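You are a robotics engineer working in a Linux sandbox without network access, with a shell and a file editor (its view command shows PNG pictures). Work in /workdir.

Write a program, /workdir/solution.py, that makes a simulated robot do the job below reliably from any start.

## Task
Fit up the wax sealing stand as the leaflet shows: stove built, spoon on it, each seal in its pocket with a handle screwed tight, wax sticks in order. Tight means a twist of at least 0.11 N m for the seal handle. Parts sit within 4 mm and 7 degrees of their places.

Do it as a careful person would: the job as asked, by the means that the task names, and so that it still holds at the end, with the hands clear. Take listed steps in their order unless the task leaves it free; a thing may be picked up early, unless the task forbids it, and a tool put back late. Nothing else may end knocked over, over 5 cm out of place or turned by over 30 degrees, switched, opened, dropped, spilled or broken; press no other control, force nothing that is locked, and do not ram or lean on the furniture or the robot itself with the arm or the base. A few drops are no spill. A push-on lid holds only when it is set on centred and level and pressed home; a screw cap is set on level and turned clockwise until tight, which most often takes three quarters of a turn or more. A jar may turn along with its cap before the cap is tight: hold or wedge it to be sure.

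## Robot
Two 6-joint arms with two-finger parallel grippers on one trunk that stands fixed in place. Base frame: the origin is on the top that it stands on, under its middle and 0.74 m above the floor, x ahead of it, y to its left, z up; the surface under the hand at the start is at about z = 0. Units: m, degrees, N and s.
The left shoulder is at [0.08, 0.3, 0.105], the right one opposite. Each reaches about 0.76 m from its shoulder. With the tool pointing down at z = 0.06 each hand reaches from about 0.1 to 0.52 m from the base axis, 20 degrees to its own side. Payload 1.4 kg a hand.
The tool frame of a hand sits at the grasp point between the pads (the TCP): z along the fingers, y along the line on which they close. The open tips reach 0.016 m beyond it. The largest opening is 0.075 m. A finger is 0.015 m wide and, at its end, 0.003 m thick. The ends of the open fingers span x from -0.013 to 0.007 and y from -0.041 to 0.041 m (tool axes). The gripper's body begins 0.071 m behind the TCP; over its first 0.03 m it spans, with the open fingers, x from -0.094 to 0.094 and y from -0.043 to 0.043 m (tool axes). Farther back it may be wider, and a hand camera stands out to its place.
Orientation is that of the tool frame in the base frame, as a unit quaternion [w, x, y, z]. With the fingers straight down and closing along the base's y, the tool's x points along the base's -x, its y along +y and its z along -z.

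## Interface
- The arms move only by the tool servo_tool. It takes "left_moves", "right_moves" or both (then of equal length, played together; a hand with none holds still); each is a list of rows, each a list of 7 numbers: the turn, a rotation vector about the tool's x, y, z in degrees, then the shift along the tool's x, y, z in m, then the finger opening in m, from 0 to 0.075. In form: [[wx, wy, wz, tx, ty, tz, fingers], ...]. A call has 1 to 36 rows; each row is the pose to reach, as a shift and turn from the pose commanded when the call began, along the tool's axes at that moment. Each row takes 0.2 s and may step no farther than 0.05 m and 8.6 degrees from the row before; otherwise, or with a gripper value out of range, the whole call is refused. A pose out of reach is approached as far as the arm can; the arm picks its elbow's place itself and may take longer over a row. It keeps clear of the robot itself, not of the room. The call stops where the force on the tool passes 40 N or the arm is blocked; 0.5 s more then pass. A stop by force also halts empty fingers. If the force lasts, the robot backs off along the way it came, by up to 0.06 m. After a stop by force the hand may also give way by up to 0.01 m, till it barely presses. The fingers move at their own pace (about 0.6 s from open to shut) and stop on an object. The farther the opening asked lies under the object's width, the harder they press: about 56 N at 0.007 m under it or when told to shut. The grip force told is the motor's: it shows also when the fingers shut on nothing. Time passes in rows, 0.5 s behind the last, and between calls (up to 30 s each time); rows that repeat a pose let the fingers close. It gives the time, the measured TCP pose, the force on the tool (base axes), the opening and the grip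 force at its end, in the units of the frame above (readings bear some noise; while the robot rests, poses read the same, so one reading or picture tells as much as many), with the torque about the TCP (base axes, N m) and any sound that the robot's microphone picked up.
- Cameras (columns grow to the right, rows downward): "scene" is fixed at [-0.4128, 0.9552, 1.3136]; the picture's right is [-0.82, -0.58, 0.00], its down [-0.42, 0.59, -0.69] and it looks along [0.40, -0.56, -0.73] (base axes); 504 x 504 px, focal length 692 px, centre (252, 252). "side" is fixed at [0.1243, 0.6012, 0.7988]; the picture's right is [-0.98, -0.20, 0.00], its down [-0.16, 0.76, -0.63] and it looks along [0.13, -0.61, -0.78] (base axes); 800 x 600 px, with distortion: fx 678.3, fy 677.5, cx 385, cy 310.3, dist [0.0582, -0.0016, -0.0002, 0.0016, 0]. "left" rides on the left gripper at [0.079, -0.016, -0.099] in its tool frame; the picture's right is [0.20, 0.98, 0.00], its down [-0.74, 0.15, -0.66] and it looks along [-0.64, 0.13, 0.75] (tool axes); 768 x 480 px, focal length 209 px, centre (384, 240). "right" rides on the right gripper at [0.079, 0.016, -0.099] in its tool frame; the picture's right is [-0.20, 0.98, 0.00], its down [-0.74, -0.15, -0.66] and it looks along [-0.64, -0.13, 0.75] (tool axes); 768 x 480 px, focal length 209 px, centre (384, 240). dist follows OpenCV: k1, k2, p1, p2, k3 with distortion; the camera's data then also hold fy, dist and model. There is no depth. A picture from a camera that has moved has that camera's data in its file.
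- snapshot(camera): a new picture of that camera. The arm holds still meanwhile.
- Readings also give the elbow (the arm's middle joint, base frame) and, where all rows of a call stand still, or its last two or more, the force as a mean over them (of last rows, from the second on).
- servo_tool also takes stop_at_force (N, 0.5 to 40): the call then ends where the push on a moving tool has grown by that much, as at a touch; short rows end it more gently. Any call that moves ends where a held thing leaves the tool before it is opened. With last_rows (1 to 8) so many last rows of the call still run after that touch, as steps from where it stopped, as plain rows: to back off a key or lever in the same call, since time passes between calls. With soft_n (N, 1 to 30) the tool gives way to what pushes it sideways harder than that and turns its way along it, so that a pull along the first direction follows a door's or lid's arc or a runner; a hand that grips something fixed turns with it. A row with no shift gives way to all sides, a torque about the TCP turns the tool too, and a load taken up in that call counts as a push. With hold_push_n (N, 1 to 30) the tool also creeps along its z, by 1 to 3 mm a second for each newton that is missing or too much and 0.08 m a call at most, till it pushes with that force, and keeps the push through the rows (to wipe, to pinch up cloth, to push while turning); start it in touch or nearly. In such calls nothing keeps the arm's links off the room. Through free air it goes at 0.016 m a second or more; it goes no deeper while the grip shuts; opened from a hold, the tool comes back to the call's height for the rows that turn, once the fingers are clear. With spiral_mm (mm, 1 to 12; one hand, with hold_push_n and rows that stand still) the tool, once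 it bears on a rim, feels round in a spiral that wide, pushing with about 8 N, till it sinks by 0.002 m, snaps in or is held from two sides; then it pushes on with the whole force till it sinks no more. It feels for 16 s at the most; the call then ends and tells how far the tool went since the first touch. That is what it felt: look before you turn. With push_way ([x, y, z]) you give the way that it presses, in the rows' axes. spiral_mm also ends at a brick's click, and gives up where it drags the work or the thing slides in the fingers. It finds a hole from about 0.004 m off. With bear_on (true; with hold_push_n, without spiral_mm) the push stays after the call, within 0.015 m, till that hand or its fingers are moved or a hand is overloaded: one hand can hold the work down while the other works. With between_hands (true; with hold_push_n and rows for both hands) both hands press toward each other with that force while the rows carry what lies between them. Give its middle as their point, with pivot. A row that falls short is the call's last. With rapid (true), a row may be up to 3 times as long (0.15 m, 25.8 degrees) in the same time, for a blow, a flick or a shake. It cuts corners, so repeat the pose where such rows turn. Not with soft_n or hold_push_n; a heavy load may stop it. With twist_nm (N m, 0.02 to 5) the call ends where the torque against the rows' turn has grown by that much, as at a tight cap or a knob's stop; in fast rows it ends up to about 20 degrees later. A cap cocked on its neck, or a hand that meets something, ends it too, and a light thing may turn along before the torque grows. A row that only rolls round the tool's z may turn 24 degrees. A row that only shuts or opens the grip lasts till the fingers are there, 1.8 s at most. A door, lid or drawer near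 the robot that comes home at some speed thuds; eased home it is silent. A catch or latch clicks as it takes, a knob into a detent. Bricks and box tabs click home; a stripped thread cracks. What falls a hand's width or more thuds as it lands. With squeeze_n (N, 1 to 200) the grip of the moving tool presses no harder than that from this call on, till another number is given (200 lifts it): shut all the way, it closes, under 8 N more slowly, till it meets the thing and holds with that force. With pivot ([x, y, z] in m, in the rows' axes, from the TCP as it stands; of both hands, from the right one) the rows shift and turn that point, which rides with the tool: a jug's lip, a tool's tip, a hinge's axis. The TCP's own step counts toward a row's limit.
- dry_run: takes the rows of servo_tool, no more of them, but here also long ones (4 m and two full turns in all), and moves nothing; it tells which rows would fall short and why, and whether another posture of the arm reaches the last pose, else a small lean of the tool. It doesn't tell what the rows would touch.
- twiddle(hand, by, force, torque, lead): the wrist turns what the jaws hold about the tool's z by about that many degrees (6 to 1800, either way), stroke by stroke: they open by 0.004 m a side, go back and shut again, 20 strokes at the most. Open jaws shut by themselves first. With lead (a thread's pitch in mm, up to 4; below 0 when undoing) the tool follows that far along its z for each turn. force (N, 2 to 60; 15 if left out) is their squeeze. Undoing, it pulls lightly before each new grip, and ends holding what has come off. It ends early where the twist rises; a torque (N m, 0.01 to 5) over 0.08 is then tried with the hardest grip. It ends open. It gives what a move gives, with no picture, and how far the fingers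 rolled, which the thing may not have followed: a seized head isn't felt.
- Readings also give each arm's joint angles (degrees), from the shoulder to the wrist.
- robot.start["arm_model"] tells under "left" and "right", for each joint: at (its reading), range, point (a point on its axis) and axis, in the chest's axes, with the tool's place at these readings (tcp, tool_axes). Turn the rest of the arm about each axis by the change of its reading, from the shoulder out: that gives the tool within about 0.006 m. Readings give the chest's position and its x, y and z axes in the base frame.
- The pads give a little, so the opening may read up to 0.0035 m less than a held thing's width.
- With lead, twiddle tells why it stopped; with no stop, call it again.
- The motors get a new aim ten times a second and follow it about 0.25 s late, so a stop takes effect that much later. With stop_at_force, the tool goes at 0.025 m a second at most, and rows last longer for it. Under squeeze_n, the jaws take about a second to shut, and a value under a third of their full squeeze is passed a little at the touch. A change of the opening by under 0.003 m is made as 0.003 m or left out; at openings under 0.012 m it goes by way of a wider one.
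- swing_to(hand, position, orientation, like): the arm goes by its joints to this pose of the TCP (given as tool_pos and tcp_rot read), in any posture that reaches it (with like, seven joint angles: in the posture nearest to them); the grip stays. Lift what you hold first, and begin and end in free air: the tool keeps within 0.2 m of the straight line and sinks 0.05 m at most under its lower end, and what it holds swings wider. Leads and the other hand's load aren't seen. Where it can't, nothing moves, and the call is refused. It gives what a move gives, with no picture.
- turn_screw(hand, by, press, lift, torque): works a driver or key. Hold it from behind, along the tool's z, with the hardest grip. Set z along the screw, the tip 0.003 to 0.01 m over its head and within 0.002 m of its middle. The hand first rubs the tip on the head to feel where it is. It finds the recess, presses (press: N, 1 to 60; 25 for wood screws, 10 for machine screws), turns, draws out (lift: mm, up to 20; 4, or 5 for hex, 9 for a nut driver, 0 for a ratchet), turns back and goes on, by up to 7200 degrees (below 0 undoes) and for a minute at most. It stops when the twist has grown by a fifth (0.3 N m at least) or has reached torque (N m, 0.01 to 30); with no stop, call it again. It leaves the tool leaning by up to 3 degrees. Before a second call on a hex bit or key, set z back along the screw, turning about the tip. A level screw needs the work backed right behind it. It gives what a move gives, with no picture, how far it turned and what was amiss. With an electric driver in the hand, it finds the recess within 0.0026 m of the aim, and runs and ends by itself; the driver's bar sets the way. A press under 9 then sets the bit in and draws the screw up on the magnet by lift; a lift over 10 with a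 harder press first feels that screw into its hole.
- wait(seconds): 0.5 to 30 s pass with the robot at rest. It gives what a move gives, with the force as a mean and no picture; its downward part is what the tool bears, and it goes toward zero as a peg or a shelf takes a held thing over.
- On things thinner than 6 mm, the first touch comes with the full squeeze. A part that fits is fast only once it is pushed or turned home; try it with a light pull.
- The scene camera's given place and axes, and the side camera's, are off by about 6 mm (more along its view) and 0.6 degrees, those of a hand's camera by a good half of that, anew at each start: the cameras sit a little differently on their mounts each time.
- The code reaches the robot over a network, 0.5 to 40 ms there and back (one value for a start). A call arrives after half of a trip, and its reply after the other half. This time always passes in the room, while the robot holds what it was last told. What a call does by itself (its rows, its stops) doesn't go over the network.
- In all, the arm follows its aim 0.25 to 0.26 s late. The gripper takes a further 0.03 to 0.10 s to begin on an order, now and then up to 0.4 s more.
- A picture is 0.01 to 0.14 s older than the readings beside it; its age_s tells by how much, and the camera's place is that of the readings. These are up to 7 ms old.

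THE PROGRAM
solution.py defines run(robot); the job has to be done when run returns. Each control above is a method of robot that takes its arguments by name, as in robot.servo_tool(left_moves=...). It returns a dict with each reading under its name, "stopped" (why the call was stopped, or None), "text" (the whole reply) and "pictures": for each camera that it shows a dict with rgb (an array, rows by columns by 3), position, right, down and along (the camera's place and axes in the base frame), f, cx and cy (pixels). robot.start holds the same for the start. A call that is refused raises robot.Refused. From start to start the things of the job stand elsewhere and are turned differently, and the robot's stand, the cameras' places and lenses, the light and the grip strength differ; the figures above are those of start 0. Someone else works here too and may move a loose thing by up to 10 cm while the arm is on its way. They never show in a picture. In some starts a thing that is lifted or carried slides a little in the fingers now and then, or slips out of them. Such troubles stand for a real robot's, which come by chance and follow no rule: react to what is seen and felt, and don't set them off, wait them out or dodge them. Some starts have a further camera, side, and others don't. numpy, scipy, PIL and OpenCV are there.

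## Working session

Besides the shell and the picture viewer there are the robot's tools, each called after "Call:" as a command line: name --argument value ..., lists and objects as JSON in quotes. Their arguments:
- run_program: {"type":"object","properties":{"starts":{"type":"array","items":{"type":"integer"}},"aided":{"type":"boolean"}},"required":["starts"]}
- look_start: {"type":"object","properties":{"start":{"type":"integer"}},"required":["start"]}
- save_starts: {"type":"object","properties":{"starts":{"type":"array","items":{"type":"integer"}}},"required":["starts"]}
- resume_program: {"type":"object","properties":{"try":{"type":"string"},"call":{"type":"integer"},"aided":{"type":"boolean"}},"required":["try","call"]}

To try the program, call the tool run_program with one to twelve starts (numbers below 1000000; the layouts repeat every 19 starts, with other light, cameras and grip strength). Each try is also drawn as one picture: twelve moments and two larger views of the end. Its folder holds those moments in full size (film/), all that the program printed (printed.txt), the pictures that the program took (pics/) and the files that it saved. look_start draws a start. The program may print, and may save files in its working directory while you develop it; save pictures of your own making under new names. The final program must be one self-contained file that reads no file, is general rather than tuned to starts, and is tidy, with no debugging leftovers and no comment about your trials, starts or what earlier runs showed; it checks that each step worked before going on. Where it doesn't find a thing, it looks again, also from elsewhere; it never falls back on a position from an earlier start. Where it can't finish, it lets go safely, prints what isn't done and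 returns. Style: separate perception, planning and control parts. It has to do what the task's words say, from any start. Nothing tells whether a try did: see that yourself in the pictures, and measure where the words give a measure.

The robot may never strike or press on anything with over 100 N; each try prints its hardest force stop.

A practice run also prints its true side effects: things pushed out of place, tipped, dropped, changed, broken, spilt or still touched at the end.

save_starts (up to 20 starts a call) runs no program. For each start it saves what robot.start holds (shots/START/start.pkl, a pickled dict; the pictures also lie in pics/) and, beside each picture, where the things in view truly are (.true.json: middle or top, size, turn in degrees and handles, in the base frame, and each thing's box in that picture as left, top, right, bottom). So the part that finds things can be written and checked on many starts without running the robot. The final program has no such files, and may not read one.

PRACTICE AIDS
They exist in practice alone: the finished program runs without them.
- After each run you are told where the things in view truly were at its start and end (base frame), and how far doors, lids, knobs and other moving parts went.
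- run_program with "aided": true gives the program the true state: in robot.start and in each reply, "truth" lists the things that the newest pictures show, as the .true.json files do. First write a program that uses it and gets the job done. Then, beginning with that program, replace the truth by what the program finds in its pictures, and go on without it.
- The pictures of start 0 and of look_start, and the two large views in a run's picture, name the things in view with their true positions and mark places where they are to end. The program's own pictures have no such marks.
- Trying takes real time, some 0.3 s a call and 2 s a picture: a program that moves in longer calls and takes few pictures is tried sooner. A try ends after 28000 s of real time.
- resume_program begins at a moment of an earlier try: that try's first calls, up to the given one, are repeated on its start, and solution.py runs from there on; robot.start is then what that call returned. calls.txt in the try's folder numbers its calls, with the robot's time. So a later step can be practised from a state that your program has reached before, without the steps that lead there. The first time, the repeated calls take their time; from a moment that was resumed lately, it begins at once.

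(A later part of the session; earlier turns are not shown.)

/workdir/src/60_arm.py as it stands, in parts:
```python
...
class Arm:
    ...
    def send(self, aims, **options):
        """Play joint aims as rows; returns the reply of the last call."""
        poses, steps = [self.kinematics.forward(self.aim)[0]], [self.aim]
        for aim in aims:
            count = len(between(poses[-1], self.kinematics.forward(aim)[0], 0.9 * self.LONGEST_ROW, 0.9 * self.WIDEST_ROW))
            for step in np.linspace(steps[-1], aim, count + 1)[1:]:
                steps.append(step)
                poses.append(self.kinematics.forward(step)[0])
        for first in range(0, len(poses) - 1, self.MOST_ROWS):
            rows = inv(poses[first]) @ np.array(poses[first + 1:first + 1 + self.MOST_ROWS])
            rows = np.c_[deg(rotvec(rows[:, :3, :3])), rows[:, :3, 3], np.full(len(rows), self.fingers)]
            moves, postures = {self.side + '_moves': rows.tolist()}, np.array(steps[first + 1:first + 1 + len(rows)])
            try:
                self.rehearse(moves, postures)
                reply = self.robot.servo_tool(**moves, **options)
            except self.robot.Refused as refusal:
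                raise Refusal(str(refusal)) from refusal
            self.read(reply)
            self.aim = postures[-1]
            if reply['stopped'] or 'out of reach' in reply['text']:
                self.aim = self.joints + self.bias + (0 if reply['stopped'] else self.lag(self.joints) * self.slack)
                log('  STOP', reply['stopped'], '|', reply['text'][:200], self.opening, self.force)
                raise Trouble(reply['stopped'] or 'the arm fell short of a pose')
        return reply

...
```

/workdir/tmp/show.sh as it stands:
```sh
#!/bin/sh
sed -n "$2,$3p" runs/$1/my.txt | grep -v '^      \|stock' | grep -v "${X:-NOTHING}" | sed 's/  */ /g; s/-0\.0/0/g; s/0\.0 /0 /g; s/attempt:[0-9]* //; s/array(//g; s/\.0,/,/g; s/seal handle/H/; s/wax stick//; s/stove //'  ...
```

```bash
cd /workdir; sed -i "s/log('  STOP', reply\['stopped'\], '|', reply\['text'\]\[:200\],/log('  STOP', reply['stopped'],/" src/60_arm.py; grep -n 'TROUBLE' runs/018_start3/my.txt | cut -c1-90 | sed 's/attempt:[0-9]* //' | tail -16;  X='  pick \|track\|^left_\|^right_' tmp/show.sh 018_start3 200 520 | awk '!/in hand/ || /DOUBT/ || !/T\(-?[01] -?[01] -?[01] /' | cut -c1-105 | head -120
```

```text
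184:TROUBLE stopped in row 5 (right hand): the held thing left the tool; the commanded pos
222:TROUBLE stopped in row 9 (right hand): the held thing left the tool; the commanded pos
254:TROUBLE the stove leg does not sit in its place t 472/302 perform:2171 fi
297:TROUBLE the stove leg is not gripped as planned t 585/352 perform:2171 fi
326:TROUBLE the stove leg is not gripped as planned t 616/372 perform:2171 fi
345:TROUBLE the stove leg is not gripped as planned t 645/392 perform:2171 fi
362:TROUBLE the stove leg is not gripped as planned t 670/410 perform:2171 fi
417:TROUBLE the stove leg does not go in t 835/508 perform:2171 fit:2163 inse
451:TROUBLE stopped in row 19 (left hand): the held thing left the tool; the commanded pos
563:TROUBLE the seal handle does not sit in its place t 1095/699 perform:2171
574:TROUBLE the robot would be in its own way t 1122/711 perform:2173 tighten
597:TROUBLE the seal handle is not where it was t 1335/783 perform:2171 fit:2
623:TROUBLE the seal handle does not sit in its place t 1386/819 perform:2171
665:TROUBLE stopped in row 6 (right hand): the held thing left the tool; the commanded pos
689:TROUBLE the seal handle does not sit in its place t 1667/945 perform:2171
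774:TROUBLE the blue wax stick does not sit in its place t 1992/1104 perform:
 seek 0.13 [('leg', [26., 14., 73.]), '(25 14 54 y-105 t0)')]
leg right 1.17 [[32, 18, 97, 29, 86, -3.0], [35, 17, 103, 22, 95, 5.0]] t 400/254
 gripped 0.006 0.008
 in hand -0.3 0 0.1 | 0 -0.2 0 32 0.54 0.3 0.006 T(-1 -1 19 t0/1)
 in hand -0.1 0.1 0.1 | 0 -0.1 0 32 0.59 0.2 0.0062 T(-2 -1 20 t1/1)
 STOP stopped in row 9 (right hand): the held thing left the tool; the commanded pose is now the measured
lef 0 [0.7 0.6 0.4]
TROUBLE stopped in row 9 (right hand): the held thing left the tool; the commanded pose is now the measur
 survey 2 0.24 2 0
 survey 28 0.28 3 2
 seek 0.13 [('leg', [ 9., -8., 43.]), '(5 -15 43 y147 t90)')]
leg left 1.33 [[23, 20, 96, 34, 99, 16.0], [43, 35, 71, 42, 88, -2.0]] t 436/278
 gripped 0.0066 0.008
 in hand 0.1 0.1 -0.1 | -0.1 0.1 0 14 0.45 0.2 0.0066 T(2 -1 -1 t0/0)
 hover 150 -0.2 -0.6 -1.4 | 0 0.3 0.4 [64 45 4 38] [ 0.2 0.1 -0.5]
 felt -3.6 3.2 -7.4 | 0.7 0.6 0.2 [-0.5 0.9 3.5] [ 0.1 0. -0.4]
 down -1.0 0.8 -14.6 | 0 0 0.3 [ 0.1 -1.1 5.2] [ 0.1 -0. -0.1]
 seated -9.7 10 9.0 | 16.5 16.0 0 (25 14 54 y-123 t0)
TROUBLE the leg does not sit in its place t 472/302 perform:2171 fit:2167
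 survey 4 0.24 4 0
 survey 28 0.28 6 0
 seek 0.13 [('leg', False, False)]
 survey 83 0.24 9 0
 seek 0.24 [('leg', [25., 14., 73.]), '(25 14 54 y-123 t0)')]
leg right 1.17 [[34, 16, 100, 27, 92, 2.0], [39, 18, 101, 23, 87, -3.0]] t 558/336
 gripped 0.0001 0.008
TROUBLE the leg is not gripped as planned t 585/352 perform:2171 fit:2162 pick:1906
 survey 4 0.24 2 0
 survey 29 0.28 3 2
 seek 0.13 [('leg', [25., 14., 73.]), '(25 14 54 y-121 t0)')]
leg right 1.17 [[34, 14, 103, 23, 90, -3.0], [39, 18, 101, 23, 87, -4.0]] t 599/359
 gripped 0 0.008
TROUBLE the leg is not gripped as planned t 616/372 perform:2171 fit:2162 pick:1906
 survey 4 0.24 2 0
leg right 1.16 [[33, 16, 100, 27, 88, -2.0], [39, 18, 101, 23, 87, -3.0]] t 626/377
 gripped 0 0.008
TROUBLE the leg is not gripped as planned t 645/392 perform:2171 fit:2162 pick:1906
 survey 4 0.24 2 0
leg right 1.18 [[36, 17, 99, 29, 93, -3.0], [39, 18, 101, 23, 87, -3.0]] t 654/397
 gripped 0 0.008
TROUBLE the leg is not gripped as planned t 670/410 perform:2171 fit:2162 pick:1906
 survey 4 0.24 2 0
 survey 29 0.28 3 1
 seek 0.13 [('leg', [25., 14., 74.]), '(25 14 54 y-115 t0)')]
leg right 1.17 [[34, 16, 100, 27, 92, 1.0], [39, 18, 101, 23, 88, -3.0]] t 683/417
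 gripped 0.0064 0.008
 in hand -0.2 0.2 0.1 | -0.1 -0.2 0.1 25 0.54 0.3 0.0064 T(-0 -1 20 t0/1)
 in hand -0.1 0.1 0 | -0.1 -0.1 0 30 0.59 0.1 0.0064 T(-1 -0 20 t1/1)
 in hand 0.2 -0.1 -0.1 | 0.1 0.1 0 30 0.71 0.2 0.0064 T(-4 -1 20 t11/11)
 in hand 0.1 -0.1 0 | 0 0.1 0 30 0.70 0.1 0.0064 T(-5 -2 19 t13/13)
 hover -180 6.2 6.2 15.1 | 2.0 -2.4 0 [62 34 1 72] [0.2 0.1 0.4]
 in hand 0.2 -0.3 -0.1 | 0.1 0.2 -0.1 30 0.41 0.4 0.0063 T(1 1 20 t6/3)
 felt 15.7 11.9 18.4 | 3.5 -5.2 -0.2 [-0.7 -0.6 9.9] [ 0.1 -0.6 0.9]
 in hand 3.2 -0.1 -1.6 | 0 2.9 0 31 0.73 3.6 0.0063 DOUBT T(-3 -1 18 t10/7)
 WITNESS 2 [-86. 171. -6.] 2.9 0 1.1 | 0 5.2 0 68 0.71 T(-2 1 15 t7/7)
 in hand 0.2 -0.2 -0.2 | 0.1 0.2 -0.1 32 0.67 0.4 0.0064 T(-2 1 16 t12/9)
 hover -180 5.8 5.5 11.6 | 1.4 -2.3 0.1 [66 22 0 56] [ 0.3 -0.3 1.1]
 in hand 0.2 -0.3 -0.2 | 0.2 0.2 -0.1 32 0.50 0.4 0.0065 T(2 1 15 t5/6)
 felt 12.5 8.4 14.3 | 2.6 -3.8 0 [-1.2 -1.3 10.1] [-0.1 -0.6 -1.1]
 in hand 1.8 -0.2 -2.6 | 0.1 2.7 -0.1 32 0.71 3.2 0.0065 DOUBT T(4 3 15 t13/21)
 WITNESS 2 [-71. 163. -2.] 6.1 0.2 -2.9 | -0.1 8.1 0.1 71 0.67 T(4 2 12 t21/22)
 in hand 3.0 -0.2 -4.5 | 0.1 4.0 -0.1 33 0.58 5.4 0.0065 DOUBT T(5 4 10 t13/30)
 hover 30 -0.2 1.8 3.0 | -2.2 2.5 0.3 [57 34 2 59] [ 0. -0.3 -0.7]
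 in hand 0 0 0 | 0 0 0 35 0.51 0 0.0065 DOUBT T(6 3 9 t12/30)
 WITNESS 2 [-65. 170. 28.] 16.0 0.4 -12.4 | -0.2 19.8 0.1 94 0.55 T(0 -0 0 t30/31)
 in hand 3.2 -0.4 -12.9 | 0.1 8.9 -0.2 33 0.40 13.4 0.0065 DOUBT T(0 1 -5 t19/32)
 hover 0 -4.9 -5.0 -10.8 | -7.5 7.9 0.8 [12 0 0 0] [ 0.1 -0.2 -0.3]
 in hand 4.7 0 -1.8 | 0 2.5 0 50 0.44 5.2 0.0065 DOUBT T(-0 1 -9 t14/24)
 WITNESS 2 [-36. 174. 56.] -3.9 -0.1 -9.5 | 0 10 -0.1 95 0.39 T(-2 -1 -6 t23/24)
 in hand -6.5 0.5 6.6 | 0 -4.2 0.3 45 0.78 9.5 0.0065 DOUBT T(3 1 -2 t9/10)
 hover 0 0.4 2.7 40.6 | 8.5 -5.8 0.4 [0 0 0 0] [ 0.1 -0.2 -0.1]
TROUBLE the leg does not go in t 835/508 perform:2171 fit:2163 insert:2043
 route cost 98.2
 in hand 0 -0.1 0 | 0 0 -0.1 45 0.75 0.1 0.0065 DOUBT T(0 1 -1 t95/100)
 survey 5 0.24 4 0
 survey 32 0.28 5 1
 seek 0.13 [('hexagon seal', [-84., 14., 23.]), '(-84 14 23 y-174 t0)')]
 staging leg left [-180. 225.5 13. ]
 gripped 0.0067 0.008
 STOP stopped in row 19 (left hand): the held thing left the tool; the commanded pose is now the measured
TROUBLE stopped in row 19 (left hand): the held thing left the tool; the commanded pose is now the measur
 survey 32 0.28 2 0
 seek 0.13 [('leg', [-181., 255., 13.]), '(-181 255 13 y0 t90)')]
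leg left 2.04 [[-11, -13, 151, 46, 60, 80.0], [45, 9, 128, -17, 102, 8.0]] t 913/552
 gripped 0.0068 0.008
 hover -31.0 -0.2 0.4 -1.2 | 0.2 0 0.1 [68 35 6 32] [ 1.5 0.4 -7.8]
 felt 0.2 0 -11.4 | 0.3 1.0 0.2 [ 2.5 -1.6 1.3] [ 1.6 0.3 -8.2]
 down 0.2 -0.1 -19.9 | 0.1 0.5 0.2 [-1.2 1. 3.4] [ 1.6 0.3 -8.2]
 seated 0.9 -0.2 0.4 | 0.6 0.7 0 (4 54 54 y165 t0)
square seal right 1.12 [[3, 25, 98, 30, 93, 2.0], [30, 24, 94, 39, 107, 29.0]] t 956/590
 route cost 37.7
 gripped 0.0211 0.022
 hover -135.0 0.2 -1.7 -0.6 | -0.1 0.1 -0.1 [42 30 4 29] [ 1.5 0.4 -8.7]
 felt -0.5 -0.1 -7.8 | 0.3 -0.1 -0.2 [-0.1 -0.3 2.4] [ 1.3 0.4 -8.2]
 down -0.4 -0.2 -7.9 | 0.3 -0.1 -0.2 [-2.1 -1.6 1.1] [ 1.4 0.5 -8.7]
 seated -0.5 -0.4 0.2 | -0.6 -0.3 -0.9 (37 -40 45 y89 t0)
hexagon seal right 1.40 [[48, 12, 114, 33, 111, 39.0], [18, 17, 104, 33, 86, -8.0]] t 997/622
 gripped 0.0241 0.025
 hover 149.0 0.1 0.8 0.7 | 0 0 0.1 [65 21 6 59] [ 1.5 0.6 -8.6]
 felt -0.6 0.2 -7.8 | -0.3 0.2 -0.1 [-1.8 -0.9 2. ] [ 1.4 0.5 -8.2]
 down -0.5 0.1 -7.9 | -0.1 0.3 -0.1 [0.8 1. 0.5] [ 1.4 0.5 -8.4]
```

```bash
cd /workdir && ls && wc -l src/* && cat build.sh
```

```text
__pycache__
ana1.py
ana2.py
ba.py
ba_run.py
build.sh
dev.py
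ds2.py
ds3.py
errm.py
errm2.py
fing.py
fing2.py
fixd.py
kin.py
loc0.py
loc_run.py
main.py
mkds.py
orth.py
pics
py
replay.py
runs
shots
shp.py
solution.py
src
start0
t1.py
tmp
tools_cam.py
tools_mont.py
xp.py
   135 src/00_head.py
    11 src/01_dev.py
    73 src/05_solid.py
   323 src/10_things.py
   297 src/20_picture.py
    67 src/30_fit.py
   118 src/35_scene.py
   134 src/37_find.py
   169 src/40_kin.py
   255 src/45_plan.py
   187 src/60_arm.py
   313 src/70_skills.py
   131 src/80_job.py
  2213 total
#!/bin/sh
cd /workdir; cat src/[0-9]*.py > main.py
```

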